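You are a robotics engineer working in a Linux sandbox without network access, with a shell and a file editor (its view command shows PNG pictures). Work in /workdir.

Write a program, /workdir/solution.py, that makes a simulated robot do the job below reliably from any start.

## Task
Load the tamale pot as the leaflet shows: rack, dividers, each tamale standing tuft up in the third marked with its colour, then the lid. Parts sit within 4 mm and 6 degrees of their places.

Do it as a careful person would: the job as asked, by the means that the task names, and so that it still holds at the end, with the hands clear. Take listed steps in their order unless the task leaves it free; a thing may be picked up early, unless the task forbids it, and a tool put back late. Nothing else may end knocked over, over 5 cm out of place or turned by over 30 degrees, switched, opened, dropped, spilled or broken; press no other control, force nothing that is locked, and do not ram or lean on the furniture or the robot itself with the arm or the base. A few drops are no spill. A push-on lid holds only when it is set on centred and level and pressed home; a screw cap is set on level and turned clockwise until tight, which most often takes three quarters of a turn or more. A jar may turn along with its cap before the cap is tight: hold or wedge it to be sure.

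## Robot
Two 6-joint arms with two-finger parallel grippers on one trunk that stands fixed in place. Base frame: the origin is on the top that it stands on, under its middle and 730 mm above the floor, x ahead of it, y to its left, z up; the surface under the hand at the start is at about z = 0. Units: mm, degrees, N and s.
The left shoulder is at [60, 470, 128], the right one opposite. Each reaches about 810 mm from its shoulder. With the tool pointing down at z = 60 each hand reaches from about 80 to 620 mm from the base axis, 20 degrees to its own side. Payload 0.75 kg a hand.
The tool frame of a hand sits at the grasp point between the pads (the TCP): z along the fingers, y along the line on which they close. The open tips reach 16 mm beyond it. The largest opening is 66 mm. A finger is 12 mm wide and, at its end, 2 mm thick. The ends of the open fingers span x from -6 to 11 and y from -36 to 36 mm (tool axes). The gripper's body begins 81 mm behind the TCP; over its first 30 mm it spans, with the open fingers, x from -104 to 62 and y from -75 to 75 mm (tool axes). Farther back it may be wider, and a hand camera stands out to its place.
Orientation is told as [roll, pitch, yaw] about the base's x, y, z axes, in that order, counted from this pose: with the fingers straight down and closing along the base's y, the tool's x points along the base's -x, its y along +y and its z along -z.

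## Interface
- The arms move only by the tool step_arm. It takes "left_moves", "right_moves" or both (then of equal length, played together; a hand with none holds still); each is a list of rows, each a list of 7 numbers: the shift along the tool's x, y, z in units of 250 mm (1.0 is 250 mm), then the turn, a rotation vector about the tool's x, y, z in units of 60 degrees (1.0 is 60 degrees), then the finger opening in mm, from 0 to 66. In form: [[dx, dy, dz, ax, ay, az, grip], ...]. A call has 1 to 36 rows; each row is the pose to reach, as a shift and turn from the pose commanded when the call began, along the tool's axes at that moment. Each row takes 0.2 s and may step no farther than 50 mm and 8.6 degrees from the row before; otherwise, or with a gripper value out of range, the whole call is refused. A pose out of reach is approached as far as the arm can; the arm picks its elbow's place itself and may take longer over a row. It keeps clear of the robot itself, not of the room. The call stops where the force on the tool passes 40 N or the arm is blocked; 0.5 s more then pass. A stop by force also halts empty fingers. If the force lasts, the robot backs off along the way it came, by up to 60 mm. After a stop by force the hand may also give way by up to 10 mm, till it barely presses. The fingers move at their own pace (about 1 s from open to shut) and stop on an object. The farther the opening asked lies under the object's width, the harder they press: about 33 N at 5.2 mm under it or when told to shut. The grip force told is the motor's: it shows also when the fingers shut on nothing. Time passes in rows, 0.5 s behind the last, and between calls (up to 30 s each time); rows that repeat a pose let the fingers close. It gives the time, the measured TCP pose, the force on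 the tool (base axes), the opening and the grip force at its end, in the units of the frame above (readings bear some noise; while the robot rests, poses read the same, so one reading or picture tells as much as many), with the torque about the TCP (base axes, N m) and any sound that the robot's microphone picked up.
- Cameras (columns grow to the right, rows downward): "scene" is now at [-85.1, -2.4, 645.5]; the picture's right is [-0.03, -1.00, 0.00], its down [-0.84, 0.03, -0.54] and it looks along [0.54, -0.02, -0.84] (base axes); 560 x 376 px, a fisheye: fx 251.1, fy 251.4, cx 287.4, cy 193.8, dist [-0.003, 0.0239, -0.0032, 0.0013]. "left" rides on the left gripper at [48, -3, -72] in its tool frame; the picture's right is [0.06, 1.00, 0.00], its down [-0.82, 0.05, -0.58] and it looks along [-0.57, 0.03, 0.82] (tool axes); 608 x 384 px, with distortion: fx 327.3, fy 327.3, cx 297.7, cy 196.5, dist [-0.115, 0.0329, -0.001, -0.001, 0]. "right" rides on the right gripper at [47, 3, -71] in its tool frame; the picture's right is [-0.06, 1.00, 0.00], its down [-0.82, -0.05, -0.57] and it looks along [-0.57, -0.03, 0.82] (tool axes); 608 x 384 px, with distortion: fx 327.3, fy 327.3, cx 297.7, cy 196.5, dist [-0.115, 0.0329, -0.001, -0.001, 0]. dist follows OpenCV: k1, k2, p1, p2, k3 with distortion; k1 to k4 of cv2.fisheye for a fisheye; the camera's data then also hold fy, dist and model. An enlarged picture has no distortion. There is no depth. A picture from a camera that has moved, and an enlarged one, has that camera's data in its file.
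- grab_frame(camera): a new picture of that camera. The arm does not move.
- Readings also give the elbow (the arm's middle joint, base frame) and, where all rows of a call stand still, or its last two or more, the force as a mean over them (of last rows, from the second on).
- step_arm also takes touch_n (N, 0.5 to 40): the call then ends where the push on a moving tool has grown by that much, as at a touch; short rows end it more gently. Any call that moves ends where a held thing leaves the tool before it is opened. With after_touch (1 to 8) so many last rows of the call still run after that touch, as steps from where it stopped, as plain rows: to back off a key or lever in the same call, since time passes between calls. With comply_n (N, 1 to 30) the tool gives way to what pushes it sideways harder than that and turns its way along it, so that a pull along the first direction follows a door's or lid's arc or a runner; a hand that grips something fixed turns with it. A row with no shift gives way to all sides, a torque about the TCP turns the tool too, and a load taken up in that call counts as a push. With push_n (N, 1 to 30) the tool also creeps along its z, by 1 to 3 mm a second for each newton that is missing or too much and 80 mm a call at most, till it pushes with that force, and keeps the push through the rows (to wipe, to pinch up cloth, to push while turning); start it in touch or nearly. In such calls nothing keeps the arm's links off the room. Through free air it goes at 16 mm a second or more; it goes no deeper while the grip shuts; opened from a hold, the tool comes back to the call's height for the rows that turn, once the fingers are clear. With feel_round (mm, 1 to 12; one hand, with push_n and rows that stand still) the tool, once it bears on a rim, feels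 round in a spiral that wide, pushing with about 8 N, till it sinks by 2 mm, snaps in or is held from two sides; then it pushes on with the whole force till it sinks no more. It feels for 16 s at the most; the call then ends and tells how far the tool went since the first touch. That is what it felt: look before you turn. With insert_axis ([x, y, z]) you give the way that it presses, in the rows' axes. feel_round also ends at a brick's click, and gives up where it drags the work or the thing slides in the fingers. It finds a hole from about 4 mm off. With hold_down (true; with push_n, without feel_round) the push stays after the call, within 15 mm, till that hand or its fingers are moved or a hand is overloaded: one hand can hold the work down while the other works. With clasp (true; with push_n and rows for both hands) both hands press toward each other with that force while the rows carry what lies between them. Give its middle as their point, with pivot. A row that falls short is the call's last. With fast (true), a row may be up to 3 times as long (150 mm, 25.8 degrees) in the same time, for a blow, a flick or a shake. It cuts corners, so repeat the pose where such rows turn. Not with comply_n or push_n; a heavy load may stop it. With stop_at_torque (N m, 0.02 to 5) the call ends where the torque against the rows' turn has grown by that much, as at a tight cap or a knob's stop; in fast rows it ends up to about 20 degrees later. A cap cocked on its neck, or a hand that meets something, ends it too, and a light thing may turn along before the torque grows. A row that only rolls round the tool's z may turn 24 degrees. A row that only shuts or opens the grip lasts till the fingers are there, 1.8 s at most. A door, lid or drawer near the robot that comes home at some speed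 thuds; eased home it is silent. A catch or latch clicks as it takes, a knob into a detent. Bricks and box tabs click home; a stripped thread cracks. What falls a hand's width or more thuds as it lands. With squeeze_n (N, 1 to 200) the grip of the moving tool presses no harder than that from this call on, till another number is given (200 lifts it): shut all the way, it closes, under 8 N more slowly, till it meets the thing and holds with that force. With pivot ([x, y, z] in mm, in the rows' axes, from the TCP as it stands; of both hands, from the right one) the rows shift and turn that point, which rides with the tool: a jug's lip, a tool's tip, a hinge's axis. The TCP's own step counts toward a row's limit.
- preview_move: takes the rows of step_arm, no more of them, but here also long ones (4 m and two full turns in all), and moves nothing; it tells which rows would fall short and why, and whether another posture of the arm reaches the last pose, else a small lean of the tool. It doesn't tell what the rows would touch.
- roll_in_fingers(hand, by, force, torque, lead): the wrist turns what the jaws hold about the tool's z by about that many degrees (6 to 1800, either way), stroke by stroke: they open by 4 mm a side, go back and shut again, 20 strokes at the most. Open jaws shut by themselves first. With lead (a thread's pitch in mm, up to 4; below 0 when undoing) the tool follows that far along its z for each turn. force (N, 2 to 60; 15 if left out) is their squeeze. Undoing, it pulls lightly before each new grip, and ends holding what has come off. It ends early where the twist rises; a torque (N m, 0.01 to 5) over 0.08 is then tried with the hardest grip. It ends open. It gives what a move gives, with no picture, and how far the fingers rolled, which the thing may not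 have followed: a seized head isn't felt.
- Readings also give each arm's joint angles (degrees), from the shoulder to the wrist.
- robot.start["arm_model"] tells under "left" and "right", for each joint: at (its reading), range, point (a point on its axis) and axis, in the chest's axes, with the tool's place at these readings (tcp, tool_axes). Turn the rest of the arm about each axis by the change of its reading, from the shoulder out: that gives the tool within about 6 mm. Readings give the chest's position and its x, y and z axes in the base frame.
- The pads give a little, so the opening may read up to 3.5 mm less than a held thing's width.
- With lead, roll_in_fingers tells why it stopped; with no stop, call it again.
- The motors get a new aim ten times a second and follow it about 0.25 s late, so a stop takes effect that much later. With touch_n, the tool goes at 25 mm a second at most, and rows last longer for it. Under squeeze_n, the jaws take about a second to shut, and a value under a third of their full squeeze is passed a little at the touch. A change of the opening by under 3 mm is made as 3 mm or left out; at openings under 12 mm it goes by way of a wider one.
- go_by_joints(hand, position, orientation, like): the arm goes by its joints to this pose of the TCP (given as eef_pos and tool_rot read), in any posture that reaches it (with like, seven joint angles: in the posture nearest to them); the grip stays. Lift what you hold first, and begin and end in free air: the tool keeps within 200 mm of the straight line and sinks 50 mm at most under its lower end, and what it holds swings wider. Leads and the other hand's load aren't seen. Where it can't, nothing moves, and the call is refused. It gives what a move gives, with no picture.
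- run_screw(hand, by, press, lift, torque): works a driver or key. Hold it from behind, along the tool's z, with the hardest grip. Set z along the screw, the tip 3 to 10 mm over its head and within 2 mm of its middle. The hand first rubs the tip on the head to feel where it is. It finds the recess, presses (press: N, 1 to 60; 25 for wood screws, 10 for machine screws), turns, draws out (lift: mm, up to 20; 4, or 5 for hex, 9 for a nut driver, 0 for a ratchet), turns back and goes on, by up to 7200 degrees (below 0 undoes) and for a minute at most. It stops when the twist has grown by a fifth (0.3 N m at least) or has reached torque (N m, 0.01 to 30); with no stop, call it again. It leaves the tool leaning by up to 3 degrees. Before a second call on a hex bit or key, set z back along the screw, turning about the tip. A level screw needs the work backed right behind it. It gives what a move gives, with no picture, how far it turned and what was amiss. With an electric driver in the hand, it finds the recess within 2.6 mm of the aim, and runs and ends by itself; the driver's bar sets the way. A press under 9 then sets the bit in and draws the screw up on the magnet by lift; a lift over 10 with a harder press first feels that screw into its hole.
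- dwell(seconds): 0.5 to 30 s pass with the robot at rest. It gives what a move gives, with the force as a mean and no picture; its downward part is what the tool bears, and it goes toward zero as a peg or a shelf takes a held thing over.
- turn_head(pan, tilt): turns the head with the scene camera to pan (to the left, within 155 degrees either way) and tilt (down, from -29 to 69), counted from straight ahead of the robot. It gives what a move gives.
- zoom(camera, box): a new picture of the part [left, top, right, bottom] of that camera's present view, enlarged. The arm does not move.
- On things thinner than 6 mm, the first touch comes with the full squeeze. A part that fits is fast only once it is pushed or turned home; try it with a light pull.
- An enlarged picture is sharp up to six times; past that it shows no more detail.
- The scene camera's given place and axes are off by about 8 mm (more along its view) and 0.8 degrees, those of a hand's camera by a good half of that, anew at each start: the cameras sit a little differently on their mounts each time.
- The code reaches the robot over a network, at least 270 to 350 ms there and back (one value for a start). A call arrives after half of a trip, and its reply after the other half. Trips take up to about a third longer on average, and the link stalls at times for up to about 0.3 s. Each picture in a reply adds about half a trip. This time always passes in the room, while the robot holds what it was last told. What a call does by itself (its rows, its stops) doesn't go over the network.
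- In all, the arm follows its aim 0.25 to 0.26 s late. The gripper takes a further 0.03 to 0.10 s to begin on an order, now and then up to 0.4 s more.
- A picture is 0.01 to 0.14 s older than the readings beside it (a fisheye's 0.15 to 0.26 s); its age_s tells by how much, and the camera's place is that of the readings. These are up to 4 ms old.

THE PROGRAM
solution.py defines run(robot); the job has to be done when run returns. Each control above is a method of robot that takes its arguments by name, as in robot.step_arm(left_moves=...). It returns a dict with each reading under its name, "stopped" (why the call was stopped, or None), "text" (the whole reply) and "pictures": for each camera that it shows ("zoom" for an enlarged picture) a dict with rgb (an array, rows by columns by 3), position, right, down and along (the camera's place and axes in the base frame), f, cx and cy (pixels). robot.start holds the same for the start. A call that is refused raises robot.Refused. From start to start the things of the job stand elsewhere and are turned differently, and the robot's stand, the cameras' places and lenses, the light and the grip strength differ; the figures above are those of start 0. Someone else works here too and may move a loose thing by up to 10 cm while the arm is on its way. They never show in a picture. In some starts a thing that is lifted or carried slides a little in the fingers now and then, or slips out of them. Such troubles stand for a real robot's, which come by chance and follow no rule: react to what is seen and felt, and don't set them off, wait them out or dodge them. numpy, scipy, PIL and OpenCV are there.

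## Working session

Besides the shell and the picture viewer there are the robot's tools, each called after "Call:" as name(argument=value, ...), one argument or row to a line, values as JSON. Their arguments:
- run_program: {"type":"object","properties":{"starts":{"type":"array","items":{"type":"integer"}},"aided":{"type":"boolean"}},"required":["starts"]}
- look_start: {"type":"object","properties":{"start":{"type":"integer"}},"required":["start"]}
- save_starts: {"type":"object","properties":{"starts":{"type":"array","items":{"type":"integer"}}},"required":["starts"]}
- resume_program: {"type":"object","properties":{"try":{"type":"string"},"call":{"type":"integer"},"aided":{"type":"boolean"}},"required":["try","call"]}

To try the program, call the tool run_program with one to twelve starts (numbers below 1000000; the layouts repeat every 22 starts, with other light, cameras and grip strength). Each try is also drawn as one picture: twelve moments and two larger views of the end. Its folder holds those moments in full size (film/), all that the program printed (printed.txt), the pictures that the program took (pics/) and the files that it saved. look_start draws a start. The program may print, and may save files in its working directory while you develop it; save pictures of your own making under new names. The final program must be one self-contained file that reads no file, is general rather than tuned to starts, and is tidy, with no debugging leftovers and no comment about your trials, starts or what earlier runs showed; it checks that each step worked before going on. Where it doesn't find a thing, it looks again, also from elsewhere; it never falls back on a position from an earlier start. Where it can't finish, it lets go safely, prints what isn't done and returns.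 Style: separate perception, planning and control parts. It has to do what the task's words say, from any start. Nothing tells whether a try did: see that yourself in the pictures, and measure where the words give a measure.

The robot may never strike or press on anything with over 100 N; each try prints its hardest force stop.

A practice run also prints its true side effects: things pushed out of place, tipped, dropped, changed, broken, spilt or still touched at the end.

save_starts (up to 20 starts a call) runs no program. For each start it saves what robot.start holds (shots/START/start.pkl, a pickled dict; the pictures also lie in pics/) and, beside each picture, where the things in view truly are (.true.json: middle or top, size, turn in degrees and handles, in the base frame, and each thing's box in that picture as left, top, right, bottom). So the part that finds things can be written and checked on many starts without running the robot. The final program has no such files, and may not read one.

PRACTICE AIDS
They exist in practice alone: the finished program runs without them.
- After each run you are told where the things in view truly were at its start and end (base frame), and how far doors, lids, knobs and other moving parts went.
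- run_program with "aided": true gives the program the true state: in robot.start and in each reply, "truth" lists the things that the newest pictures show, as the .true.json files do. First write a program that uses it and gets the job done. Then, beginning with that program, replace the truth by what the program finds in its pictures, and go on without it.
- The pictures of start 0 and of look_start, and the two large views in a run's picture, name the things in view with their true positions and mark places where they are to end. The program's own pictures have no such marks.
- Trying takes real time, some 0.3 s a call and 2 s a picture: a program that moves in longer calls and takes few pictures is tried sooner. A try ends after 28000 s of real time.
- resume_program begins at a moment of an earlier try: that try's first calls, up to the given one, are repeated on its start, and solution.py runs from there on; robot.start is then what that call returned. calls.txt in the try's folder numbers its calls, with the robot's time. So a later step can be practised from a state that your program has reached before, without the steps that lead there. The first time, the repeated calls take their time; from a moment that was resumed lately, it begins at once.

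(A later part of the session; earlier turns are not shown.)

```bash
cd /workdir && cat src/00_head.py src/10_geom.py src/60_ctrl.py; cat dev/harness.py
```

```text
"""Load the tamale pot: rack, three dividers, nine tamales, lid.

The file has five parts: geometry, perception, planning, control and the job.
Lengths are in mm and angles in degrees; a pose is a 4 x 4 matrix in the base frame.
"""
import contextlib
import copy
import itertools
from dataclasses import dataclass, field, replace
from functools import cached_property, lru_cache, partial

import cv2
import numpy as np
from scipy import ndimage
from scipy.optimize import least_squares
from scipy.spatial import cKDTree
from scipy.spatial.transform import Rotation

# Sizes of the parts. A part's frame stands on its underside, with z up. The x axis of the pot
# points away from the pink mark, at a rail; that of the rack points at a notch.
HANDS = {"left": 1, "right": -1}
COLOURS = ("pink", "red", "green")
THIRDS = (0.0, 120.0, 240.0)
BOARD_SIZE, BOARD_TOP = (360.0, 780.0), 9.0
POT_INNER, POT_OUTER, POT_HEIGHT, POT_FLOOR, RAIL_HEIGHT = 90.0, 94.0, 142.0, 2.5, 110.5
MARK_INSIDE, MARK_OUTSIDE = (89.55, 25.9, 115.2, 138.8), (92.35, 14.0, 104.8, 133.0)    # radius, half angle, from, to
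MARK_LEVEL = 127.0
RACK_RADIUS, RACK_DECK, RACK_HEIGHT, HUB_RADIUS = 88.0, 26.0, 108.0, 16.0
HOLE_RINGS, HOLE_SPAN, HOLE_LEVEL = ((30.0, 2), (46.0, 4), (61.0, 5), (76.0, 6)), 104.0, 24.8
DIVIDER_LENGTH, DIVIDER_HEIGHT, DIVIDER_THICKNESS = 83.0, 98.0, 2.0
TAMALE_PROFILE = np.array([(0, 15.9), (3, 17.8), (8, 19.1), (35, 19.6), (48, 19.4), (58, 17.6), (66, 15.6),
                           (71, 13.2), (76, 9.1), (82, 8.7), (100, 11.7)])    # height, radius
TAMALE_BANDS = ((35.6, 41.1, 20.4), (75.9, 81.9, 8.9))                        # from, to, radius
TAMALE_HEIGHT, TAMALE_RADIUS, TUFT_TOP = 100.0, 19.5, (10.8, 100.3)
LID_RADIUS, LID_HEIGHT, KNOB_RADIUS, KNOB_LOW = 95.0, 43.0, 15.0, 29.0
LID_RIM, KNOB_TOP, KNOB_FOOT = (94.8, 8.0), (13.3, 42.5), (15.0, 29.0)    # radius, height
STAND_HEIGHT, LID_SKIRT = 18.0, 7.0
DIVIDER_SEAT, TAMALE_SEATS = 47.0, ((65.8, -36.4), (65.8, 36.4), (40.4, 0.0))    # radius, angle from the mark
FINGERTIP, PINCH = 17.0, 10.0    # how far beyond the TCP the fingers end, and where they pinch
TABLE = ((-130.0, 680.0), (-620.0, 620.0))    # the range of x and of y in which parts are sought


class Trouble(Exception):
    """A step did not work out."""


# ======================================================================================
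# Geometry
# ======================================================================================

inv = np.linalg.inv
FINGERS_DOWN = np.diag([-1.0, 1.0, -1.0])
UP = np.array([0.0, 0.0, 1.0])


def norm(v):
    return np.linalg.norm(v, axis=-1)


def unit(v):
    return v / np.maximum(norm(v), 1e-9)[..., None]


def wrap(angle, period=360.0):
    return (angle + period / 2) % period - period / 2


def polar(radius, angle, z=0.0):
    a = np.radians(angle)
    return np.stack(np.broadcast_arrays(radius * np.cos(a), radius * np.sin(a), z), axis=-1)


def bearing(v):
    return np.degrees(np.arctan2(v[..., 1], v[..., 0]))


def grid(*axes):
    """All combinations of the given values, one to a row."""
    return np.stack(np.meshgrid(*axes, indexing="ij"), axis=-1).reshape(-1, len(axes)).astype(float)


def shift(x, y=None, z=None):
    offset = np.asarray(x, float) if y is None else np.stack(np.broadcast_arrays(x, y, z), axis=-1)
    pose = np.tile(np.eye(4), offset.shape[:-1] + (1, 1))
    pose[..., :3, 3] = offset
    return pose


def turn(axis, angle):
    a = np.radians(np.asarray(angle, float))
    i, j = {"x": (1, 2), "y": (2, 0), "z": (0, 1)}[axis]
    pose = np.tile(np.eye(4), a.shape + (1, 1))
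    pose[..., i, i] = pose[..., j, j] = np.cos(a)
    pose[..., j, i] = np.sin(a)
    pose[..., i, j] = -np.sin(a)
    return pose


def make_pose(rotation, position=(0, 0, 0)):
    pose = shift(position)
    pose[..., :3, :3] = rotation
    return pose


def upright(position, yaw=0.0):
    return shift(position) @ turn("z", yaw)


def pointing(heading, lean, spin=0.0):
    """Tool orientation: fingers down, their tips swung by `lean` towards `heading`."""
    return turn("z", heading) @ turn("y", -np.asarray(lean)) @ turn("z", spin) @ make_pose(FINGERS_DOWN)


def from_step(step):
    """The pose of a shift and a rotation vector."""
    return make_pose(Rotation.from_rotvec(step[..., 3:], degrees=True).as_matrix(), step[..., :3])


def to_step(pose):
    return np.concatenate([pose[..., :3, 3], Rotation.from_matrix(pose[..., :3, :3]).as_rotvec(degrees=True)], -1)


def apply(pose, points):
    return np.asarray(points, float) @ np.swapaxes(pose[..., :3, :3], -1, -2) + (
        pose[..., None, :3, 3] if pose.ndim > 2 else pose[:3, 3])


def place_of(pose):
    return pose[..., :3, 3]


def yaw_of(pose):
    return bearing(pose[..., :3, 0])


def tilt_of(pose):
    return np.degrees(np.arccos(np.clip(pose[..., 2, 2], -1, 1)))


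def blend(first, last, shares):
    """Poses on the straight way from one pose to another."""
    return first @ from_step(np.outer(shares, to_step(inv(first) @ last)))


@dataclass
class Solid:
    """A box with two half widths, or a tube with an outer and an inner radius, between two heights."""
    pose: np.ndarray
    low: float
    high: float
    halves: tuple = None
    outer: float = None
    inner: float = -np.inf

    @cached_property
    def bounds(self):
        x, y = self.halves or (self.outer, self.outer)
        corners = apply(self.pose, grid([-x, x], [-y, y], [self.low, self.high]))
        return corners.min(0), corners.max(0)

    def distance(self, points):
        x, y, z = apply(inv(self.pose), points).T
        sides = np.abs([x, y]).T - self.halves if self.halves else \
            np.maximum(np.hypot(x, y) - self.outer, self.inner - np.hypot(x, y))
        excess = np.column_stack([sides, np.maximum(z - self.high, self.low - z)])
        return norm(np.maximum(excess, 0)) + np.minimum(excess.max(-1), 0)


def clearance(solids, middles, radii, far=30.0):
    """For each row of spheres, its distance from the nearest solid, told up to `far`."""
    low, high = (middles - radii[:, None]).min(1) - far, (middles + radii[:, None]).max(1) + far
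    gaps = np.full(len(middles), far)
    for solid in solids:
        near = (low < solid.bounds[1]).all(-1) & (high > solid.bounds[0]).all(-1)
        if near.any():
            distances = solid.distance(middles[near].reshape(-1, 3)).reshape(-1, len(radii)) - radii
            gaps[near] = np.minimum(gaps[near], distances.min(-1))
    return gaps


class Chain:
    """Kinematics of one arm. Joints: waist, shoulder, elbow, forearm roll, wrist, tool roll."""

    USED = [0, 1, 3, 4, 5, 6]

    def __init__(self, model, chest):
        at, points, axes, self.limits = (np.array(model[key], float)[self.USED]
                                         for key in ("at", "point", "axis", "range"))
        shoulder, elbow, wrist, tcp = points[1], points[2], points[4], np.array(model["tcp"])
        self.shoulder = self.read_shoulder = shoulder + chest
        self.offsets = np.zeros(6)
        self.upper, self.fore, self.tool = norm(elbow - shoulder), norm(wrist - elbow), norm(tcp - wrist)
        self.signs = np.sign([axes[0][2], 1, 1, axes[3] @ (wrist - elbow), 1, axes[5] @ (tcp - wrist)])
        ahead = polar(1.0, self.signs[0] * at[0])
        self.crook = np.degrees(np.arctan2((elbow - shoulder) @ ahead, (elbow - shoulder)[2])) - at[1]
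        self.flange = np.eye(4)
        roll = bearing(self.pose(at)[:3, :3].T @ model["tool_axes"][0])
        self.flange = turn("z", 90 * round(roll / 90))

    def corrected(self, offsets, displacement):
        """The true arm, whose joints and shoulder differ from their readings by so much."""
        chain = copy.copy(self)
        chain.offsets, chain.shoulder, chain.limits = offsets, self.shoulder + displacement, self.limits + offsets[:, None]
        return chain

    def as_read(self, joints):
        """The tool pose that the robot tells at these true joint angles."""
        return shift(self.read_shoulder - self.shoulder) @ self.pose(joints - self.offsets)

    def links(self, joints):
        """The elbow's place, the wrist's place and the tool's pose."""
        q = np.moveaxis(joints * self.signs, -1, 0)
        waist = turn("z", q[0])
        forearm = waist @ turn("y", q[1] + q[2])
        elbow = self.shoulder + self.upper * (waist @ turn("y", q[1] + self.crook))[..., :3, 2]
        wrist = elbow + self.fore * forearm[..., :3, 2]
        tool = forearm @ turn("z", q[3]) @ turn("y", q[4]) @ turn("z", q[5]) @ self.flange
        tool[..., :3, 3] = wrist + self.tool * tool[..., :3, 2]
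        return elbow, wrist, tool

    def pose(self, joints):
        return self.links(joints)[2]

    def joints(self, pose):
        """The elbow-up joint angles for a tool pose; out of reach, the arm is stretched."""
        span = place_of(pose) - self.tool * pose[..., :3, 2] - self.shoulder
        length, waist = norm(span), bearing(span)

        def corner(a, b, opposite):
            return np.degrees(np.arccos(np.clip((a * a + b * b - opposite ** 2) / (2 * a * b), -1, 1)))

        upper = np.degrees(np.arccos(span[..., 2] / length)) - corner(self.upper, length, self.fore)
        fore = upper + 180 - corner(self.upper, self.fore, length)
        rest = turn("y", -fore) @ turn("z", -waist) @ pose @ self.flange.T
        roll, spin = bearing(rest[..., :3, 2]), bearing(rest[..., 2, :3] * [-1, 1, 1])
        shoulder = upper - self.crook
        return np.stack([waist, shoulder, fore - shoulder, roll, tilt_of(rest), spin], -1) * self.signs

    def slack(self, joints):
        """Degrees left to the nearest joint limit, to a stretched elbow or to a straight wrist."""
        to_limit = np.minimum(joints - self.limits[:, 0], self.limits[:, 1] - joints).min(-1) - 5
        return np.minimum(to_limit, np.minimum(joints[..., 2] - self.crook - 22, joints[..., 4] - 15))


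# ======================================================================================
# Control
# ======================================================================================

FAST, SLOW = 220.0, 70.0    # mm a second


def read_pose(readings, hand):
    angles = Rotation.from_euler("xyz", readings[f"{hand}_tool_rot"], degrees=True)
    return make_pose(angles.as_matrix() @ FINGERS_DOWN, readings[f"{hand}_eef_pos"])


class Arm:
    """Moves one arm along true joint angles, making up for reading errors, sag and friction."""

    # How far each joint's aim has to lead it. The rows: always, for each 300 mm that the elbow
    # stands out from the shoulder, and for each 300 mm that the tool stands out from the wrist.
    SAG = np.array([[0, -0.57, -0.44, 0, -0.03, 0], [0, -0.8, 0, 0, 0, 0], [0, 0, -0.29, 0, -0.22, 0]])
    FRICTION = np.array([[0.17, 0.51, 0.42, 0.19, 0.24, 0.18], [0, 0.48, 0, 0, 0, 0], [0, 0, 0, 0, 0, 0]])

    def __init__(self, robot, name, calibration):
        self.robot, self.name, self.calibration = robot, name, calibration
        self.read_chain = calibration.chains[name]
        self.note(robot.start)
        self.lose_aim()
        self.opening = self.width
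        self.part, self.grasp = None, np.eye(4)

    def note(self, readings):
        self.read = self.read_chain.joints(read_pose(readings, self.name))
        self.width, self.force = readings[f"{self.name}_grip_width"], np.array(readings[f"{self.name}_wrist_force"])

    @property
    def chain(self):
        return self.calibration.true_chain(self.name)

    @property
    def joints(self):
        return self.read + self.chain.offsets

    @property
    def pose(self):
        return self.chain.pose(self.joints)

    @property
    def held_pose(self):
        return self.pose @ inv(self.grasp)

    @property
    def is_empty(self):
        """Whether the fingers have shut on nothing."""
        return self.width < 0.3

    def leads(self, joints, ways):
        """How far the aim has to lead the joints when they turn these ways (-1, 0 or 1)."""
        elbow, wrist, tool = self.read_chain.links(joints)
        out = unit((wrist - self.read_chain.shoulder) * [1, 1, 0]) / 300
        spans = (elbow - self.read_chain.shoulder, place_of(tool) - wrist)
        levers = np.stack([np.ones(out.shape[:-1]), *((span * out).sum(-1) for span in spans)], -1)
        return levers @ self.SAG + ways * (levers @ self.FRICTION) + self.bias

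    def lose_aim(self):
        """Rows count from the robot's own aim. Where that is not known, reckon it from the readings."""
        self.bias = np.zeros(6)
        self.aim = self.read_chain.pose(self.read + self.leads(self.read, 0))

    def anchor(self):
        """Give the robot an aim outright, at the place where the arm is. The tool has to be free."""
        self.lose_aim()
        angles = Rotation.from_matrix(self.aim[:3, :3] @ FINGERS_DOWN).as_euler("xyz", degrees=True)
        with contextlib.suppress(self.robot.Refused):
            self.note(self.robot.go_by_joints(hand=self.name, position=place_of(self.aim).tolist(), orientation=angles.tolist(),
                                              like=np.insert(self.read, 2, 0.0).tolist()))

    def send(self, aims, **options):
        for first in range(0, len(aims), 36):
            some = aims[first:first + 36]
            opening = float(np.clip(self.opening, 0, 66))
            rows = [[*step, opening] for step in (to_step(inv(self.aim) @ some) / np.repeat([250, 60], 3)).tolist()]
            try:
                readings = self.robot.step_arm(**{f"{self.name}_moves": rows}, **options)
            except self.robot.Refused as refusal:
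                raise Trouble(f"the {self.name} arm refused a move: {refusal}") from refusal
            self.note(readings)
            self.aim = some[-1]
            if readings["stopped"] or "out of reach" in readings["text"]:
                self.lose_aim()
                raise Trouble(f"the {self.name} arm did not get through: {readings['stopped'] or 'out of reach'}")

    def follow(self, path, speed, free=True):
        """Pass through a dense list of joint angles, at up to `speed` mm a second, easing in and out.

        A move that is `free` of any touch shows how far the leads are off.
        """
        goals, ways = [self.read], [np.zeros(6)]
        for joints in path - self.chain.offsets:
            moves = np.abs(joints - goals[-1]) > 0.06
            ways.append(np.where(moves, np.sign(joints - goals[-1]), ways[-1]))
            goals.append(np.where(moves, joints, goals[-1]))
        aims = goals + self.leads(np.array(goals), np.array(ways))
        aims[0] = self.read_chain.joints(self.aim)
        poses = self.read_chain.pose(aims)
        steps = to_step(inv(poses[:-1]) @ poses[1:])
        rows = np.max([norm(steps[:, :3]) / (0.2 * speed), norm(steps[:, 3:]) / 7.5, np.abs(np.diff(aims, axis=0)).max(1) / 9], 0)
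        gone = np.concatenate([[0], np.cumsum(rows + 1e-6)])
        count = int(np.ceil(gone[-1] + 1.5)) if gone[-1] > 1 else 1
        pace = np.minimum(np.minimum(np.arange(1, count + 1), np.arange(count, 0, -1)) / 2.2, 1)
        marks = gone[-1] * np.cumsum(pace) / pace.sum()
        self.send(self.read_chain.pose(np.column_stack([np.interp(marks, gone, column) for column in aims.T])))
        if free:
            self.bias += 0.3 * np.clip(goals[-1] - self.read, -0.5, 0.5) * np.abs(ways[-1])

    def straight(self, goal, speed, free=True):
        self.follow(straight_way(self.chain, self.pose, goal)[1:], speed, free)

    def settle(self, goal, within):
        """Bring what the hand holds, or else the tool, to a pose. A degree counts as a millimetre."""
        for _ in range(4):
            if norm(to_step(inv(goal) @ self.held_pose) * [1, 1, 0.4, 1, 1, 1]) < within:
                break
            self.straight(goal @ self.grasp, SLOW)

    def grip(self, opening, **options):
        self.opening = opening
        self.send(np.array([self.aim] * 2), **options)

    def rest(self):
        """Let the fingers come to a stand."""
        self.note(self.robot.dwell(seconds=2))


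class Eyes:
    """Takes pictures and gives them their calibrated poses."""

    def __init__(self, robot, calibration):
        self.robot, self.calibration = robot, calibration
        self.scene = None

    def placed(self, view):
        view.pose = self.calibration.camera_pose(view.camera, view.told)
        return view

    def grab(self, camera):
        return self.placed(View(camera, self.robot.grab_frame(camera=camera)["pictures"][camera]))

    def overview(self, pan, tilt):
        self.robot.turn_head(pan=pan, tilt=tilt)
        self.scene = self.grab("scene")
        return self.scene

    def from_hand(self, arm):
        return self.without(arm, self.grab(arm.name))

    def without(self, arm, view):
        """Leave out of a view what an arm covers."""
        for finger in finger_edges(arm.width, np.linspace(FINGERTIP, -55, 13)):
            view.hide(apply(arm.pose, finger.reshape(-1, 3)))
        if view.camera == "scene":
            view.paint(view.hidden, apply(arm.pose, GRIPPER_BALLS[:, :3]), GRIPPER_BALLS[:, 3] + 3, 1)
            view.paint(view.hidden, *forearm_balls(arm.chain, arm.joints), 1)
        return view

    def zoom(self, point, span):
        """An enlarged scene picture, about `span` mm wide at a point."""
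        scene, point = self.placed(self.scene), np.asarray(point, float)
        half = min(span / 2 * scene.scale(point), scene.size.min() / 2 - 1)
        middle = np.clip(scene.project(point), half, scene.size - half)
        box = np.round([*(middle - half), *(middle + half)]).astype(int).tolist()
        return self.placed(View("scene", self.robot.zoom(camera="scene", box=box)["pictures"]["zoom"]))




# ---- development harness (not part of the final program) ----
import pickle, time, traceback, os, sys, builtins
LOG = dict(views=[], fits=[], moves=[], worlds=[])
np.set_printoptions(suppress=True, linewidth=220, precision=1)
_out = None
def dbg(*a):
    print(*a, file=_out, flush=True)
class Spy:
    def __init__(self, robot):
        self._r = robot; self.start = robot.start; self.Refused = robot.Refused; self.truth = []; self.n = 0; self.clock = 0; self.last = robot.start
    def __getattr__(self, name):
        f = getattr(self._r, name)
        def call(**kw):
            self.n += 1
            try: r = f(**kw)
            except self.Refused as e:
                dbg('   [call %d %s refused: %s]' % (self.n, name, str(e)[:200])); raise
            if 'clock' in r: self.clock = r['clock']; self.last = r
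            if r.get('pictures'):
                self.truth = r.get('truth') or []
                for k, p in r['pictures'].items():
                    q = dict(p); ok, q['rgb'] = cv2.imencode('.jpg', p['rgb'][..., ::-1], [cv2.IMWRITE_JPEG_QUALITY, 95, cv2.IMWRITE_JPEG_SAMPLING_FACTOR, cv2.IMWRITE_JPEG_SAMPLING_FACTOR_444])
                    LOG['views'].append(dict(n=self.n, camera=kw.get('camera'), kind=k, pic=q, truth=r.get('truth'), width={h: self.last[h + '_grip_width'] for h in ('left', 'right')}))
            if r.get('stopped'): dbg('   [call %d stopped: %s]' % (self.n, r['stopped']))
            for line in r['text'].split('\n'):
                if any(w in line for w in ('sound', 'heard', 'microphone', 'short')): dbg('   [call %d: %s]' % (self.n, line[:200]))
            return r
        return call
POT_TRUE = upright([332, -2, 9], 0)
MID = dict(rack=54, divider=49, tamale=50, lid=21.5)
def vs_truth(rig, spy, part, pose):
    Q = POT_TRUE @ inv(rig.calibration.pot) @ pose; c = apply(Q, [0, 0, MID[part.kind]])
    T = [t for t in spy.truth if t['name'].endswith(part.kind) and (part.colour or '') in t['name']]
    if not T: return 'at %s no truth' % c
    t = min(T, key=lambda t: norm(c - t['centre']))
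    yaw = '' if part.kind in ('tamale', 'lid') else ' dyaw %.1f' % wrap(yaw_of(Q) - t['yaw'] - (90 if part.kind == 'rack' else 0), 120 if part.kind == 'rack' else 180)
    return 'true %s err %s tilt %.1f/%s%s' % (np.array(t['centre']), c - t['centre'], tilt_of(Q), t['tilt'], yaw)
def wrap_method(cls, name, after=None, before=None):
    f = getattr(cls, name)
    def g(self, *a, **k):
        if before: before(self, *a, **k)
        r = f(self, *a, **k)
        if after: after(self, r, *a, **k)
        return r
    setattr(cls, name, g)
def plain(x):
    if isinstance(x, (list, tuple)): return type(x)(plain(y) for y in x)
    if isinstance(x, dict): return {k: plain(v) for k, v in x.items()}
    if isinstance(x, Seat): return dict(kind=x.kind, colour=x.colour, pose=x.pose, part=plain(x.part), visits=x.visits)
    if hasattr(x, '__dict__'): return dict(_cls=type(x).__name__, **{k: plain(v) for k, v in x.__dict__.items()})
    return x
_run = run
def run(robot):
    global _out, fit_part, fit_pose, fit_pot
    _out = open('debug.txt', 'w'); spy = Spy(robot); LOG['start'] = {k: v for k, v in robot.start.items() if k != 'pictures'}
    J = []; LAST = []
    def at(): return '#%d %.0fs' % (spy.n, spy.clock)
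    wrap_method(Rig, '__init__', lambda self, r, *a: J.append(self))
    def placed(self, view, *a):
        if not hasattr(view, 'index'): view.index = len(LOG['views']) - 1
        LOG['views'][view.index]['pose'] = view.pose
    wrap_method(Eyes, 'placed', placed)
    def hand(self, view, arm, *a): LOG['views'][view.index]['hidden'] = cv2.imencode('.png', view.hidden)[1]; LOG['views'][view.index]['tool'] = arm.pose
    wrap_method(Eyes, 'without', hand)
    old, old_pose, old_pot = fit_part, fit_pose, fit_pot
    def fit_pose(*a):
        LAST.append(old_pose(*a)); return LAST[-1]
    def fit_pot(views, guess, *a):
        f = old_pot(views, guess, *a)
        if sys._getframe(1).f_code.co_name != 'sight_pot': dbg(at(), '  pot v%d %d %.2f' % (views[0].index, f.support, f.share), to_step(inv(J[0].calibration.pot) @ f.pose)[[0, 1, 5]])
        return f
    def fit_part(views, part, guesses, spread, rough, screens):
        LAST.clear(); used = []
        def gs():
            for g in guesses: used.append(g); yield g
        pose = old(views, part, gs(), spread, rough, screens); m = shift(0, 0, MID[part.kind])
        if not used: dbg(at(), '  no guesses for', part.name); return pose
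        guess = used[0]
        f = next((f for f in LAST if f.pose is pose), None) or max(LAST, key=lambda f: f.support * f.share)
        caller = sys._getframe(1).f_code.co_name
        if caller == 'measure_load': caller += str(len(views))
        LOG['fits'].append(dict(n=spy.n, views=[v.index for v in views], kind=part.kind, colour=part.colour, guess=guess, spread=spread, rough=rough, pose=f.pose, ok=pose is not None, share=f.share, support=f.support,
                                pot=J[0].calibration.pot, caller=caller, screens=[(s.pose.astype(np.float32), s.low, s.high, s.halves, s.outer, s.inner) for s in screens]))
        dbg(at(), '  fit%d' % (len(LOG['fits']) - 1), caller, part.name, '%s%d %.2f x%d' % ('' if pose is not None else 'NONE ', f.support, f.share, len(used)), 'd', to_step(inv(guess @ m) @ f.pose @ m), vs_truth(J[0], spy, part, f.pose))
        return pose
    def surveyed(self, r, *a, **k):
        LOG['cal'] = plain(self.calibration); LOG['worlds'].append((spy.n, plain(self.world))); F = POT_TRUE @ inv(self.calibration.pot)
        dbg(at(), 'SURVEY', '; '.join('%s %s%s' % (p.name, np.round(apply(F @ p.pose, p.middle)).astype(int), ' lies' if tilt_of(p.pose) > 20 else '') for p in self.world.loose), 'MISSING', {s.name for s in self.world.seats if self.world.missing(s.name)} or '-')
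    wrap_method(Scout, 'survey', surveyed)
    wrap_method(Scout, 'inspect', lambda self, r: dbg(at(), 'INSPECTED', ''.join('x' if s.part else '.' for s in self.world.seats), [p.name for p in self.world.loose if self.world.in_pot(p.pose)]))
    wrap_method(Handler, 'transfer', None, lambda self, plan: dbg(at(), 'TAKE', plan.part.name, plan.hand, 'PULL' if plan.shape is BY_THE_TUFT else '', 'cost %.1f lean %.0f' % (plan.cost, 180 - tilt_of(plan.grasp)), np.round(place_of(plan.source)), '->', np.round(place_of(plan.target))))
    wrap_method(Handler, 'has_slid', lambda self, r, arm: dbg(at(), '  slid?', r, 'v%d %d %.2f' % (len(LOG['views']) - 1, LAST[-1].support, LAST[-1].share), vs_truth(J[0], spy, arm.part, arm.held_pose)))
    wrap_method(Handler, 'lower', lambda self, r, *a: r or dbg(at(), 'RETRY'))
    wrap_method(Arm, 'grip', lambda self, r, *a, **k: dbg(at(), '  grip', '%.0f' % a[0], k, 'width', self.width, 'force', spy.last[self.name + '_grasp_force']))
    wrap_method(Arm, 'straight', lambda self, r, goal, *a, **k: dbg(at(), '    straight z %.0f' % goal[2, 3], 'miss', place_of(self.pose - goal), to_step(self.pose @ inv(goal))[3:], 'w', self.width, 'F', self.force))
    wrap_method(Arm, 'follow', lambda self, r, path, speed, free=True: LOG['moves'].append(dict(n=spy.n, hand=self.name, path=(path - self.chain.offsets)[[0, max(len(path) - 2, 0), -1]], aim=self.read_chain.joints(self.aim), read=self.read, bias=self.bias.copy(), free=free, load=self.part and self.part.kind, force=self.force)))
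    wrap_method(Rig, 'travel', lambda self, r, arm, goal, *a, **k: dbg(at(), '    travel', arm.name, np.round(place_of(goal)), 'miss', place_of(arm.pose - goal), 'w', arm.width))
    real = builtins.print
    def echo(*a, **k):
        if 'file' not in k: real(at(), '!!', *a, file=_out, flush=True)
        real(*a, **k)
    globals()['print'] = echo
    try:
        (work if 'work' in globals() else _run)(spy)
    except Exception:
        dbg(traceback.format_exc()); real(traceback.format_exc()[-600:])
    finally:
        dbg(at(), 'end')
        with open('log.pkl', 'wb') as f: pickle.dump(LOG, f)
```

Call:
run_program(
  starts=[29,53,62,63,64,65,66,67],
  aided=true,
)

```text
start 29: the program ran to its end; ended at 852 s after 541 calls; force stops 0; side effects: none; picture: runs/023_start29/film.png
truly, at the start (base frame, mm): steaming rack middle [249.0, 213.0, 63.0], turned -90.0 degrees; divider middle [447.0, -170.0, 58.0], turned 0.0 degrees; divider middle [447.0, -240.0, 58.0], turned 0.0 degrees; divider middle [447.0, -310.0, 58.0], turned 0.0 degrees; green tamale middle [118.0, -203.0, 50.0], turned 110.0 degrees; green tamale middle [189.0, -120.0, 59.0], turned 58.0 degrees; green tamale middle [118.0, -307.0, 50.0], turned -89.0 degrees; red tamale middle [265.0, -468.0, 20.0], turned -180.0 degrees; red tamale middle [350.0, -196.0, 59.0], turned -160.0 degrees; red tamale middle [443.0, -375.0, 59.0], turned -148.0 degrees; pink tamale middle [66.0, -77.0, 50.0], turned 46.0 degrees; pink tamale middle [82.0, 70.0, 19.0], turned -88.0 degrees; pink tamale middle [318.0, -292.0, 59.0], turned -10.0 degrees; tamale pot lid middle [492.0, 359.0, 31.0], turned 71.0 degrees; milk fudge middle [230.0, 701.0, 9.0], turned 176.0 degrees
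truly, at the end (base frame, mm): tamale pot lid middle [332.0, -2.0, 166.0], turned 21.0 degrees; milk fudge middle [230.0, 701.0, 9.0], turned 176.0 degrees; coconut bar middle [90.0, 691.0, 9.0], turned -175.0 degrees; pink gift box right inner wall middle [120.0, 768.0, 1.0], turned to 0.0 degrees (shut 90.0, open 0.0); pink gift box right lid wing middle [280.0, 839.0, 1.0], turned to 0.0 degrees (shut 90.0, open 0.0)
truly, parts that move: pink gift box right inner wall turns from 90 (shut) to 0 (open) degrees: 0 at the start, 0 to 0 on the way, 0 at the end; pink gift box right lid wing turns from 90 (shut) to 0 (open) degrees: 0 at the start, 0 to 0 on the way, 0 at the end
Done: the pot is loaded and the lid is on.

start 53: the program ran to its end; ended at 884 s after 559 calls; force stops 0; side effects: none; picture: runs/023_start53/film.png
truly, at the start (base frame, mm): steaming rack middle [227.0, 270.0, 63.0], turned -72.0 degrees; divider middle [447.0, -170.0, 58.0], turned 0.0 degrees; divider middle [447.0, -240.0, 58.0], turned 0.0 degrees; divider middle [447.0, -310.0, 58.0], turned 0.0 degrees; green tamale middle [54.0, -306.0, 50.0], turned -164.0 degrees; green tamale middle [230.0, -474.0, 19.0], turned 4.0 degrees; green tamale middle [90.0, 27.0, 50.0], turned -34.0 degrees; red tamale middle [31.0, -120.0, 50.0], turned -28.0 degrees; red tamale middle [342.0, -172.0, 59.0], turned 98.0 degrees; red tamale middle [321.0, -376.0, 59.0], turned -62.0 degrees; pink tamale middle [203.0, -274.0, 59.0], turned 103.0 degrees; pink tamale middle [184.0, -26.0, 59.0], turned -135.0 degrees; pink tamale middle [325.0, -288.0, 59.0], turned 71.0 degrees; tamale pot lid middle [475.0, 372.0, 31.0], turned 69.0 degrees; milk fudge middle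 [230.0, 701.0, 9.0], turned 176.0 degrees; tamale pot middle [332.0, -2.0, 80.0], turned -90.0 degrees
truly, at the end (base frame, mm): tamale pot lid middle [335.0, -2.0, 166.0], turned 19.0 degrees; milk fudge middle [230.0, 701.0, 9.0], turned 176.0 degrees; coconut bar middle [90.0, 691.0, 9.0], turned -175.0 degrees; pink gift box right inner wall middle [120.0, 768.0, 1.0], turned to 0.0 degrees (shut 90.0, open 0.0); pink gift box right lid wing middle [280.0, 839.0, 1.0], turned to 0.0 degrees (shut 90.0, open 0.0); pink gift box right back ear middle [198.0, 829.0, 1.0], turned to 0.0 degrees (shut 90.0, open 0.0)
truly, parts that move: pink gift box right inner wall turns from 90 (shut) to 0 (open) degrees: 0 at the start, 0 to 0 on the way, 0 at the end; pink gift box right lid wing turns from 90 (shut) to 0 (open) degrees: 0 at the start, 0 to 0 on the way, 0 at the end; pink gift box right back ear turns from 90 (shut) to 0 (open) degrees: 0 at the start, 0 to 0 on the way, 0 at the end
Setback: the green tamale is not seen where it was put
Done: the pot is loaded and the lid is on.

start 62: the program ran to its end; ended at 725 s after 480 calls; force stops 0; side effects: none; picture: runs/023_start62/film.png
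truly, at the start (base frame, mm): steaming rack middle [187.0, 251.0, 61.0], turned 150.0 degrees; divider middle [447.0, -170.0, 58.0], turned 0.0 degrees; divider middle [447.0, -240.0, 58.0], turned 0.0 degrees; divider middle [447.0, -310.0, 58.0], turned 0.0 degrees; green tamale middle [164.0, -220.0, 59.0], turned -69.0 degrees; green tamale middle [177.0, -13.0, 59.0], turned -69.0 degrees; green tamale middle [167.0, -106.0, 59.0], turned 29.0 degrees; red tamale middle [276.0, -230.0, 59.0], turned 64.0 degrees; red tamale middle [482.0, -26.0, 59.0], turned 35.0 degrees; red tamale middle [445.0, -376.0, 59.0], turned 49.0 degrees; pink tamale middle [187.0, -334.0, 59.0], turned 161.0 degrees; pink tamale middle [190.0, 55.0, 59.0], turned -75.0 degrees; pink tamale middle [323.0, -370.0, 59.0], turned -63.0 degrees; tamale pot lid middle [420.0, 290.0, 31.0], turned -90.0 degrees; milk fudge middle [230.0, 701.0, 9.0], turned 176.0 degrees; tamale pot middle [332.0, -2.0, 80.0], turned -90.0 degrees
truly, at the end (base frame, mm): tamale pot lid middle [333.0, -2.0, 166.0], turned -121.0 degrees; milk fudge middle [230.0, 701.0, 9.0], turned 176.0 degrees; coconut bar middle [90.0, 691.0, 9.0], turned -175.0 degrees; pink gift box right inner wall middle [120.0, 768.0, 1.0], turned to 0.0 degrees (shut 90.0, open 0.0); pink gift box right lid wing middle [280.0, 839.0, 1.0], turned to 0.0 degrees (shut 90.0, open 0.0); pink gift box right back ear middle [198.0, 829.0, 1.0], turned to 0.0 degrees (shut 90.0, open 0.0)
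truly, parts that move: pink gift box right inner wall turns from 90 (shut) to 0 (open) degrees: 0 at the start, 0 to 0 on the way, 0 at the end; pink gift box right lid wing turns from 90 (shut) to 0 (open) degrees: 0 at the start, 0 to 0 on the way, 0 at the end; pink gift box right back ear turns from 90 (shut) to 0 (open) degrees: 0 at the start, 0 to 0 on the way, 0 at the end
Done: the pot is loaded and the lid is on.

start 63: the program ran to its end; ended at 854 s after 529 calls; force stops 0; side effects: none; picture: runs/023_start63/film.png
truly, at the start (base frame, mm): steaming rack middle [249.0, 213.0, 63.0], turned -90.0 degrees; divider middle [447.0, -170.0, 58.0], turned 0.0 degrees; divider middle [447.0, -240.0, 58.0], turned 0.0 degrees; divider middle [447.0, -310.0, 58.0], turned 0.0 degrees; green tamale middle [173.0, 72.0, 59.0], turned -4.0 degrees; green tamale middle [6.0, -263.0, 50.0], turned -138.0 degrees; green tamale middle [254.0, -327.0, 59.0], turned -150.0 degrees; red tamale middle [90.0, -54.0, 50.0], turned 115.0 degrees; red tamale middle [483.0, -113.0, 59.0], turned 88.0 degrees; red tamale middle [342.0, -312.0, 59.0], turned 145.0 degrees; pink tamale middle [94.0, -297.0, 50.0], turned -152.0 degrees; pink tamale middle [82.0, 105.0, 50.0], turned 44.0 degrees; pink tamale middle [287.0, -470.0, 20.0], turned 1.0 degrees; tamale pot lid middle [420.0, 290.0, 31.0], turned -90.0 degrees; milk fudge middle [230.0, 701.0, 9.0], turned 176.0 degrees; tamale pot middle [332.0, -2.0, 80.0], turned -90.0 degrees
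truly, at the end (base frame, mm): tamale pot lid middle [333.0, -2.0, 166.0], turned -128.0 degrees; milk fudge middle [230.0, 701.0, 9.0], turned 176.0 degrees; coconut bar middle [90.0, 691.0, 9.0], turned -175.0 degrees; pink gift box right inner wall middle [120.0, 768.0, 1.0], turned to 0.0 degrees (shut 90.0, open 0.0); pink gift box right lid wing middle [280.0, 839.0, 1.0], turned to 0.0 degrees (shut 90.0, open 0.0); pink gift box right back ear middle [198.0, 829.0, 1.0], turned to 0.0 degrees (shut 90.0, open 0.0)
truly, parts that move: pink gift box right inner wall turns from 90 (shut) to 0 (open) degrees: 0 at the start, 0 to 0 on the way, 0 at the end; pink gift box right lid wing turns from 90 (shut) to 0 (open) degrees: 0 at the start, 0 to 0 on the way, 0 at the end; pink gift box right back ear turns from 90 (shut) to 0 (open) degrees: 0 at the start, 0 to 0 on the way, 0 at the end
Done: the pot is loaded and the lid is on.

start 64: the program ran to its end; ended at 855 s after 567 calls; force stops 0; side effects: none; picture: runs/023_start64/film.png
truly, at the start (base frame, mm): steaming rack middle [249.0, 213.0, 63.0], turned -90.0 degrees; divider middle [447.0, -170.0, 58.0], turned 0.0 degrees; divider middle [447.0, -240.0, 58.0], turned 0.0 degrees; divider middle [447.0, -310.0, 58.0], turned 0.0 degrees; green tamale middle [79.0, -138.0, 20.0], turned -91.0 degrees; green tamale middle [74.0, 65.0, 50.0], turned -41.0 degrees; green tamale middle [-6.0, -269.0, 50.0], turned 6.0 degrees; red tamale middle [279.0, -381.0, 59.0], turned 0.0 degrees; red tamale middle [354.0, -172.0, 59.0], turned 40.0 degrees; red tamale middle [498.0, -381.0, 59.0], turned -176.0 degrees; pink tamale middle [179.0, -54.0, 59.0], turned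 -134.0 degrees; pink tamale middle [227.0, -173.0, 59.0], turned 99.0 degrees; pink tamale middle [342.0, -242.0, 59.0], turned -74.0 degrees; tamale pot lid middle [501.0, 330.0, 31.0], turned -84.0 degrees; milk fudge middle [230.0, 701.0, 9.0], turned 176.0 degrees; tamale pot middle [332.0, -2.0, 80.0], turned -90.0 degrees
truly, at the end (base frame, mm): tamale pot lid middle [332.0, -2.0, 166.0], turned -124.0 degrees; milk fudge middle [230.0, 701.0, 9.0], turned 176.0 degrees; coconut bar middle [90.0, 691.0, 9.0], turned -175.0 degrees; pink gift box right inner wall middle [120.0, 768.0, 1.0], turned to 0.0 degrees (shut 90.0, open 0.0); pink gift box right lid wing middle [280.0, 839.0, 1.0], turned to 0.0 degrees (shut 90.0, open 0.0); pink gift box right back ear middle [198.0, 829.0, 1.0], turned to 0.0 degrees (shut 90.0, open 0.0)
truly, parts that move: pink gift box right inner wall turns from 90 (shut) to 0 (open) degrees: 0 at the start, 0 to 0 on the way, 0 at the end; pink gift box right lid wing turns from 90 (shut) to 0 (open) degrees: 0 at the start, 0 to 0 on the way, 0 at the end; pink gift box right back ear turns from 90 (shut) to 0 (open) degrees: 0 at the start, 0 to 0 on the way, 0 at the end
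Setback: the green tamale is not seen where it was put
Done: the pot is loaded and the lid is on.

start 65: the program ran to its end; ended at 801 s after 506 calls; force stops 0; side effects: none; picture: runs/023_start65/film.png
truly, at the start (base frame, mm): steaming rack middle [166.0, 261.0, 61.0], turned -106.0 degrees; divider middle [447.0, -170.0, 58.0], turned 0.0 degrees; divider middle [447.0, -240.0, 58.0], turned 0.0 degrees; divider middle [447.0, -310.0, 58.0], turned 0.0 degrees; green tamale middle [175.0, 35.0, 59.0], turned -49.0 degrees; green tamale middle [235.0, -176.0, 59.0], turned 108.0 degrees; green tamale middle [230.0, -246.0, 59.0], turned -99.0 degrees; red tamale middle [73.0, -251.0, 20.0], turned -90.0 degrees; red tamale middle [475.0, -39.0, 59.0], turned 39.0 degrees; red tamale middle [394.0, -467.0, 19.0], turned -176.0 degrees; pink tamale middle [207.0, -382.0, 59.0], turned 18.0 degrees; pink tamale middle [68.0, -71.0, 50.0], turned 121.0 degrees; pink tamale middle [344.0, -331.0, 59.0], turned -57.0 degrees; tamale pot lid middle [420.0, 290.0, 31.0], turned -90.0 degrees; milk fudge middle [230.0, 701.0, 9.0], turned 176.0 degrees; coconut bar middle [90.0, 691.0, 9.0], turned -175.0 degrees
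truly, at the end (base frame, mm): tamale pot lid middle [334.0, -2.0, 166.0], turned -129.0 degrees; milk fudge middle [230.0, 701.0, 9.0], turned 176.0 degrees; coconut bar middle [90.0, 691.0, 9.0], turned -175.0 degrees; pink gift box right inner wall middle [120.0, 768.0, 1.0], turned to 0.0 degrees (shut 90.0, open 0.0); pink gift box right lid wing middle [280.0, 839.0, 1.0], turned to 0.0 degrees (shut 90.0, open 0.0)
truly, parts that move: pink gift box right inner wall turns from 90 (shut) to 0 (open) degrees: 0 at the start, 0 to 0 on the way, 0 at the end; pink gift box right lid wing turns from 90 (shut) to 0 (open) degrees: 0 at the start, 0 to 0 on the way, 0 at the end
Done: the pot is loaded and the lid is on.

start 66: the program ran to its end; ended at 873 s after 539 calls; force stops 0; side effects: none; picture: runs/023_start66/film.png
truly, at the start (base frame, mm): steaming rack middle [200.0, 234.0, 61.0], turned -173.0 degrees; divider middle [447.0, -170.0, 58.0], turned 0.0 degrees; divider middle [447.0, -240.0, 58.0], turned 0.0 degrees; divider middle [447.0, -310.0, 58.0], turned 0.0 degrees; green tamale middle [313.0, -466.0, 19.0], turned -179.0 degrees; green tamale middle [76.0, -336.0, 20.0], turned 90.0 degrees; green tamale middle [309.0, -312.0, 59.0], turned -20.0 degrees; red tamale middle [122.0, -119.0, 50.0], turned -177.0 degrees; red tamale middle [477.0, -85.0, 59.0], turned 92.0 degrees; red tamale middle [474.0, -378.0, 59.0], turned 99.0 degrees; pink tamale middle [61.0, -251.0, 50.0], turned 36.0 degrees; pink tamale middle [263.0, -248.0, 59.0], turned -169.0 degrees; pink tamale middle [342.0, -242.0, 59.0], turned -74.0 degrees; tamale pot lid middle [485.0, 336.0, 31.0], turned 13.0 degrees; milk fudge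 middle [230.0, 701.0, 9.0], turned 176.0 degrees; coconut bar middle [90.0, 691.0, 9.0], turned -175.0 degrees
truly, at the end (base frame, mm): tamale pot lid middle [332.0, -2.0, 166.0], turned -28.0 degrees; milk fudge middle [230.0, 701.0, 9.0], turned 176.0 degrees; coconut bar middle [90.0, 691.0, 9.0], turned -175.0 degrees; pink gift box right inner wall middle [120.0, 768.0, 1.0], turned to 0.0 degrees (shut 90.0, open 0.0); pink gift box right lid wing middle [280.0, 839.0, 1.0], turned to 0.0 degrees (shut 90.0, open 0.0); pink gift box right back ear middle [198.0, 829.0, 1.0], turned to 0.0 degrees (shut 90.0, open 0.0)
truly, parts that move: pink gift box right inner wall turns from 90 (shut) to 0 (open) degrees: 0 at the start, 0 to 0 on the way, 0 at the end; pink gift box right lid wing turns from 90 (shut) to 0 (open) degrees: 0 at the start, 0 to 0 on the way, 0 at the end; pink gift box right back ear turns from 90 (shut) to 0 (open) degrees: 0 at the start, 0 to 0 on the way, 0 at the end
Done: the pot is loaded and the lid is on.

start 67: the program ran to its end; ended at 1311 s after 788 calls; force stops 0; side effects: none; picture: runs/023_start67/film.png
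truly, at the start (base frame, mm): steaming rack middle [249.0, 213.0, 63.0], turned -90.0 degrees; divider middle [447.0, -170.0, 58.0], turned 0.0 degrees; divider middle [447.0, -240.0, 58.0], turned 0.0 degrees; divider middle [447.0, -310.0, 58.0], turned 0.0 degrees; green tamale middle [193.0, 55.0, 59.0], turned 25.0 degrees; green tamale middle [85.0, -97.0, 20.0], turned -89.0 degrees; green tamale middle [202.0, -473.0, 19.0], turned 0.0 degrees; red tamale middle [271.0, -179.0, 59.0], turned -20.0 degrees; red tamale middle [484.0, 81.0, 59.0], turned -4.0 degrees; red tamale middle [440.0, -376.0, 59.0], turned -53.0 degrees; pink tamale middle [64.0, -185.0, 50.0], turned -97.0 degrees; pink tamale middle [257.0, -335.0, 59.0], turned 145.0 degrees; pink tamale middle [599.0, -337.0, 19.0], turned 94.0 degrees; tamale pot lid middle [420.0, 290.0, 31.0], turned -90.0 degrees; milk fudge middle [230.0, 701.0, 9.0], turned 176.0 degrees; coconut bar middle [90.0, 691.0, 9.0], turned -175.0 degrees
truly, at the end (base frame, mm): tamale pot lid middle [336.0, -1.0, 166.0], turned -121.0 degrees; milk fudge middle [230.0, 701.0, 9.0], turned 176.0 degrees; coconut bar middle [90.0, 691.0, 9.0], turned -175.0 degrees; pink gift box right inner wall middle [120.0, 768.0, 1.0], turned to 0.0 degrees (shut 90.0, open 0.0); pink gift box right lid wing middle [280.0, 839.0, 1.0], turned to 0.0 degrees (shut 90.0, open 0.0); pink gift box right back ear middle [198.0, 829.0, 1.0], turned to 0.0 degrees (shut 90.0, open 0.0)
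truly, parts that move: pink gift box right inner wall turns from 90 (shut) to 0 (open) degrees: 0 at the start, 0 to 0 on the way, 0 at the end; pink gift box right lid wing turns from 90 (shut) to 0 (open) degrees: 0 at the start, 0 to 0 on the way, 0 at the end; pink gift box right back ear turns from 90 (shut) to 0 (open) degrees: 0 at the start, 0 to 0 on the way, 0 at the end
Setback: the right arm did not get through: stopped in row 7 (right hand): the held thing left the tool; the commanded pose is now the measured one
Done: the pot is loaded and the lid is on.
```

```bash
cd /workdir && export OMP_NUM_THREADS=1 && python3 dev/st.py 023 2>&1 | tail -40; for s in 53 64 67; do echo == $s; grep -n '!!\|INSPECTED\|RETRY\|stopped' runs/023_start$s/debug.txt; done; grep ' pot v' runs/023_start67/debug.txt | tail -8; grep ' pot v' runs/023_start53/debug.txt | tail -5
```

```text
check          divider  n  24 none  0 sup [15. 16. 18.] share [0.89 0.89 1.  ] multi 0 err mean [-0.1  -0.15 -1.45] sd [1.37 0.85 0.31] max [4.2 2.1 2. ] tilt err sd 0.4 max 1.4
check          lid      n   8 none  0 sup [54.   55.75 60.5 ] share [0.94 0.94 0.97] multi 0 err mean [-0.12  0.33 -0.38] sd [0.42 0.41 0.15] max [0.6 1.  0.6] tilt err sd 0.1 max 0.4
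check          lying    n  10 none  0 sup [30.  33.6 41. ] share [0.68 0.69 0.91] multi 0 err mean [-0.71  0.47 -0.14] sd [2.48 3.23 3.9 ] max [3.8 6.2 5.8] tilt err sd 1.0 max 2.9
check          rack     n   8 none  0 sup [38.   38.35 40.  ] share [0.67 0.68 0.7 ] multi 0 err mean [-0.06 -0.25  0.16] sd [0.19 0.3  0.25] max [0.3 0.5 0.5] tilt err sd 0.1 max 0.4
check          tamale   n  87 none  2 sup [23.  32.2 48. ] share [0.55 0.58 0.73] multi 0 err mean [-0.42 -0.28 -0.68] sd [1.42 1.1  1.21] max [8.8 3.2 3.4] tilt err sd 0.5 max 2.3
confirm        divider  n  24 none  0 sup [44. 46. 50.] share [0.88 0.92 0.98] multi 0 err mean [-1.29  0.03  0.02] sd [0.34 0.29 0.04] max [2.  0.6 0.1] tilt err sd 0.1 max 0.2
confirm        lid      n  11 none  0 sup [48.  60.5 88. ] share [0.87 0.89 0.92] multi 0 err mean [-2.21 -1.19  0.75] sd [0.82 0.38 0.61] max [3.  1.6 1.2] tilt err sd 0.1 max 1.0
confirm        rack     n   8 none  0 sup [89.   89.35 94.5 ] share [0.87 0.87 0.93] multi 0 err mean [-0.41 -0.17  0.12] sd [0.54 0.34 0.58] max [1.3 0.7 0.9] tilt err sd 0.1 max 0.5
examine        divider  n  33 none  0 sup [58.  61.4 77. ] share [0.64 0.76 0.86] multi 0 err mean [ 0.12  0.   -0.72] sd [0.82 1.07 0.6 ] max [3.3 3.2 1.8] tilt err sd 0.6 max 3.0
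examine        lid      n   8 none  0 sup [95.   95.35 98.  ] share [0.96 0.96 0.99] multi 0 err mean [-0.9  -0.1   0.25] sd [0.46 0.24 0.32] max [1.8 0.4 0.9] tilt err sd 0.1 max 0.2
('examine', 'lying') none 1
examine        tamale   n  91 none  0 sup [ 67.   78.5 132. ] share [0.52 0.6  0.71] multi 0 err mean [-0.02  0.11 -0.83] sd [0.64 0.46 0.44] max [2.3 1.3 2.3] tilt err sd 0.4 max 2.2
measure_load2  divider  n  26 none  0 sup [36.   41.25 54.5 ] share [0.52 0.66 0.86] multi 2 err mean [ 0.01 -0.42 -1.12] sd [1.2  1.52 1.27] max [3.8 7.8 3.4] tilt err sd 0.5 max 1.5
measure_load2  lid      n   8 none  0 sup [77.   78.05 80.5 ] share [0.85 0.85 0.86] multi 0 err mean [-0.6   0.34 -0.3 ] sd [0.72 0.27 0.47] max [1.4 0.8 1.3] tilt err sd 0.5 max 0.8
measure_load2  rack     n   8 none  0 sup [115.  116.4 123.5] share [0.79 0.81 0.85] multi 0 err mean [0.14 0.26 0.07] sd [0.57 0.27 0.61] max [1.3 0.5 1. ] tilt err sd 0.3 max 0.7
measure_load2  tamale   n  80 none  0 sup [55.   65.95 94.  ] share [0.55 0.58 0.65] multi 0 err mean [ 0.74  0.07 -1.26] sd [0.89 0.43 1.03] max [3.8 1.5 4.5] tilt err sd 0.7 max 2.0
take           divider  n  48 none  0 sup [17. 17. 19.] share [0.89 0.9  1.  ] multi 1 err mean [-1.38 -0.63  0.06] sd [1.11 0.49 0.46] max [8.3 1.6 1.2] tilt err sd 0.4 max 1.4
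take           lid      n  16 none  0 sup [26. 26. 34.] share [0.84 0.85 0.96] multi 0 err mean [-1.62  0.62 -2.93] sd [2.86 0.88 1.2 ] max [7.2 2.2 5.5] tilt err sd 0.2 max 1.0
take           lying    n  46 none  0 sup [34.  37.  75.5] share [0.58 0.65 0.92] multi 1 err mean [-1.12  0.3  -1.4 ] sd [2.02 2.25 2.89] max [5.3 5.9 6.7] tilt err sd 1.0 max 2.5
take           rack     n  16 none  0 sup [34.  35.5 42. ] share [0.63 0.65 0.71] multi 0 err mean [-1.42 -0.12 -0.71] sd [1.3  0.55 0.39] max [4.2 1.  1.3] tilt err sd 0.3 max 0.7
take           tamale   n 150 none  0 sup [23.   38.45 58.  ] share [0.38 0.53 0.68] multi 6 err mean [-0.89 -0.15 -1.13] sd [1.83 1.   1.37] max [10.4  4.3  4.1] tilt err sd 0.3 max 2.0
seat 0 [279.04  37.05] n 8 mean [ 0.96 -0.42] sd [1.5  0.48] max 3.1
seat 1 [279.04 -41.05] n 8 mean [ 0.46 -0.08] sd [1.66 0.6 ] max 3.1
seat 2 [291.6  -2. ] n 8 mean [-0.48 -0.25] sd [0.93 0.97] max 2.1
seat 3 [392.3   24.34] n 8 mean [-0.17  0.91] sd [1.83 1.64] max 4.9
seat 4 [324.67  63.39] n 10 mean [0.53 1.01] sd [1.99 1.69] max 5.6
seat 5 [352.2   32.99] n 8 mean [-0.45 -0.24] sd [1.79 0.83] max 4.3
seat 6 [324.67 -67.39] n 8 mean [ 0.96 -0.36] sd [0.86 0.97] max 2.7
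seat 7 [392.3  -28.34] n 8 mean [-0.42  0.97] sd [1.9  1.49] max 5.1
seat 8 [352.2  -36.99] n 8 mean [ 0.18 -0.26] sd [1.49 0.97] max 3.8
all [1.62 3.14 5.26 5.64]
== 53
73:#130 219s RETRY
184:#255 406s RETRY
398:#490 783s RETRY
414:#507 805s !! Setback: the green tamale is not seen where it was put
432:#520 831s INSPECTED xxxxxxxxxxxxx. []
457:#559 882s INSPECTED xxxxxxxxxxxxxx []
458:#559 882s !! Done: the pot is loaded and the lid is on.
== 64
99:#161 249s RETRY
255:#338 507s RETRY
417:#513 776s !! Setback: the green tamale is not seen where it was put
435:#526 802s INSPECTED xxxxxxxxxxxxx. []
462:#567 853s INSPECTED xxxxxxxxxxxxxx []
463:#567 853s !! Done: the pot is loaded and the lid is on.
== 67
176:   [call 250 stopped: stopped in row 7 (right hand): the held thing left the tool; the commanded pose is now the measured one]
177:#250 393s !! Setback: the right arm did not get through: stopped in row 7 (right hand): the held thing left the tool; the commanded pose is now the measured one
189:#265 421s INSPECTED xxxx.......x.. []
274:#379 618s RETRY
286:#393 636s RETRY
300:#409 656s RETRY
596:#723 1199s INSPECTED xxxxxxxx.xxxx. ['red tamale']
637:#762 1266s INSPECTED xxxxxxxxxxxxx. []
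660:#788 1310s INSPECTED xxxxxxxxxxxxxx []
661:#788 1310s !! Done: the pot is loaded and the lid is on.
#636 1051s   pot v209 151 0.95 [ 3.2 -0.7 -0.1]
#665 1104s   pot v218 155 0.97 [ 3.2 -0.7 -0.1]
#687 1141s   pot v222 154 0.97 [ 3.1 -0.5 -0.1]
#714 1181s   pot v232 152 0.96 [ 3.2 -0.5 -0.1]
#726 1209s   pot v236 133 0.84 [ 3.2 -0.5 -0.2]
#753 1248s   pot v246 153 0.96 [ 3.2 -0.5 -0.1]
#767 1280s   pot v250 153 0.96 [ 3.1 -0.5 -0.1]
#788 1310s   pot v258 34 1.00 [ 3.2 -0.3 -0. ]
#473 756s   pot v166 72 0.45 [1.  0.3 0.4]
#492 787s   pot v174 131 0.82 [1.  0.3 0.4]
#511 812s   pot v182 154 0.96 [1.1 0.3 0.4]
#538 853s   pot v199 150 0.94 [1.  0.3 0.4]
#559 882s   pot v207 34 1.00 [1.1 0.2 0.4]
```

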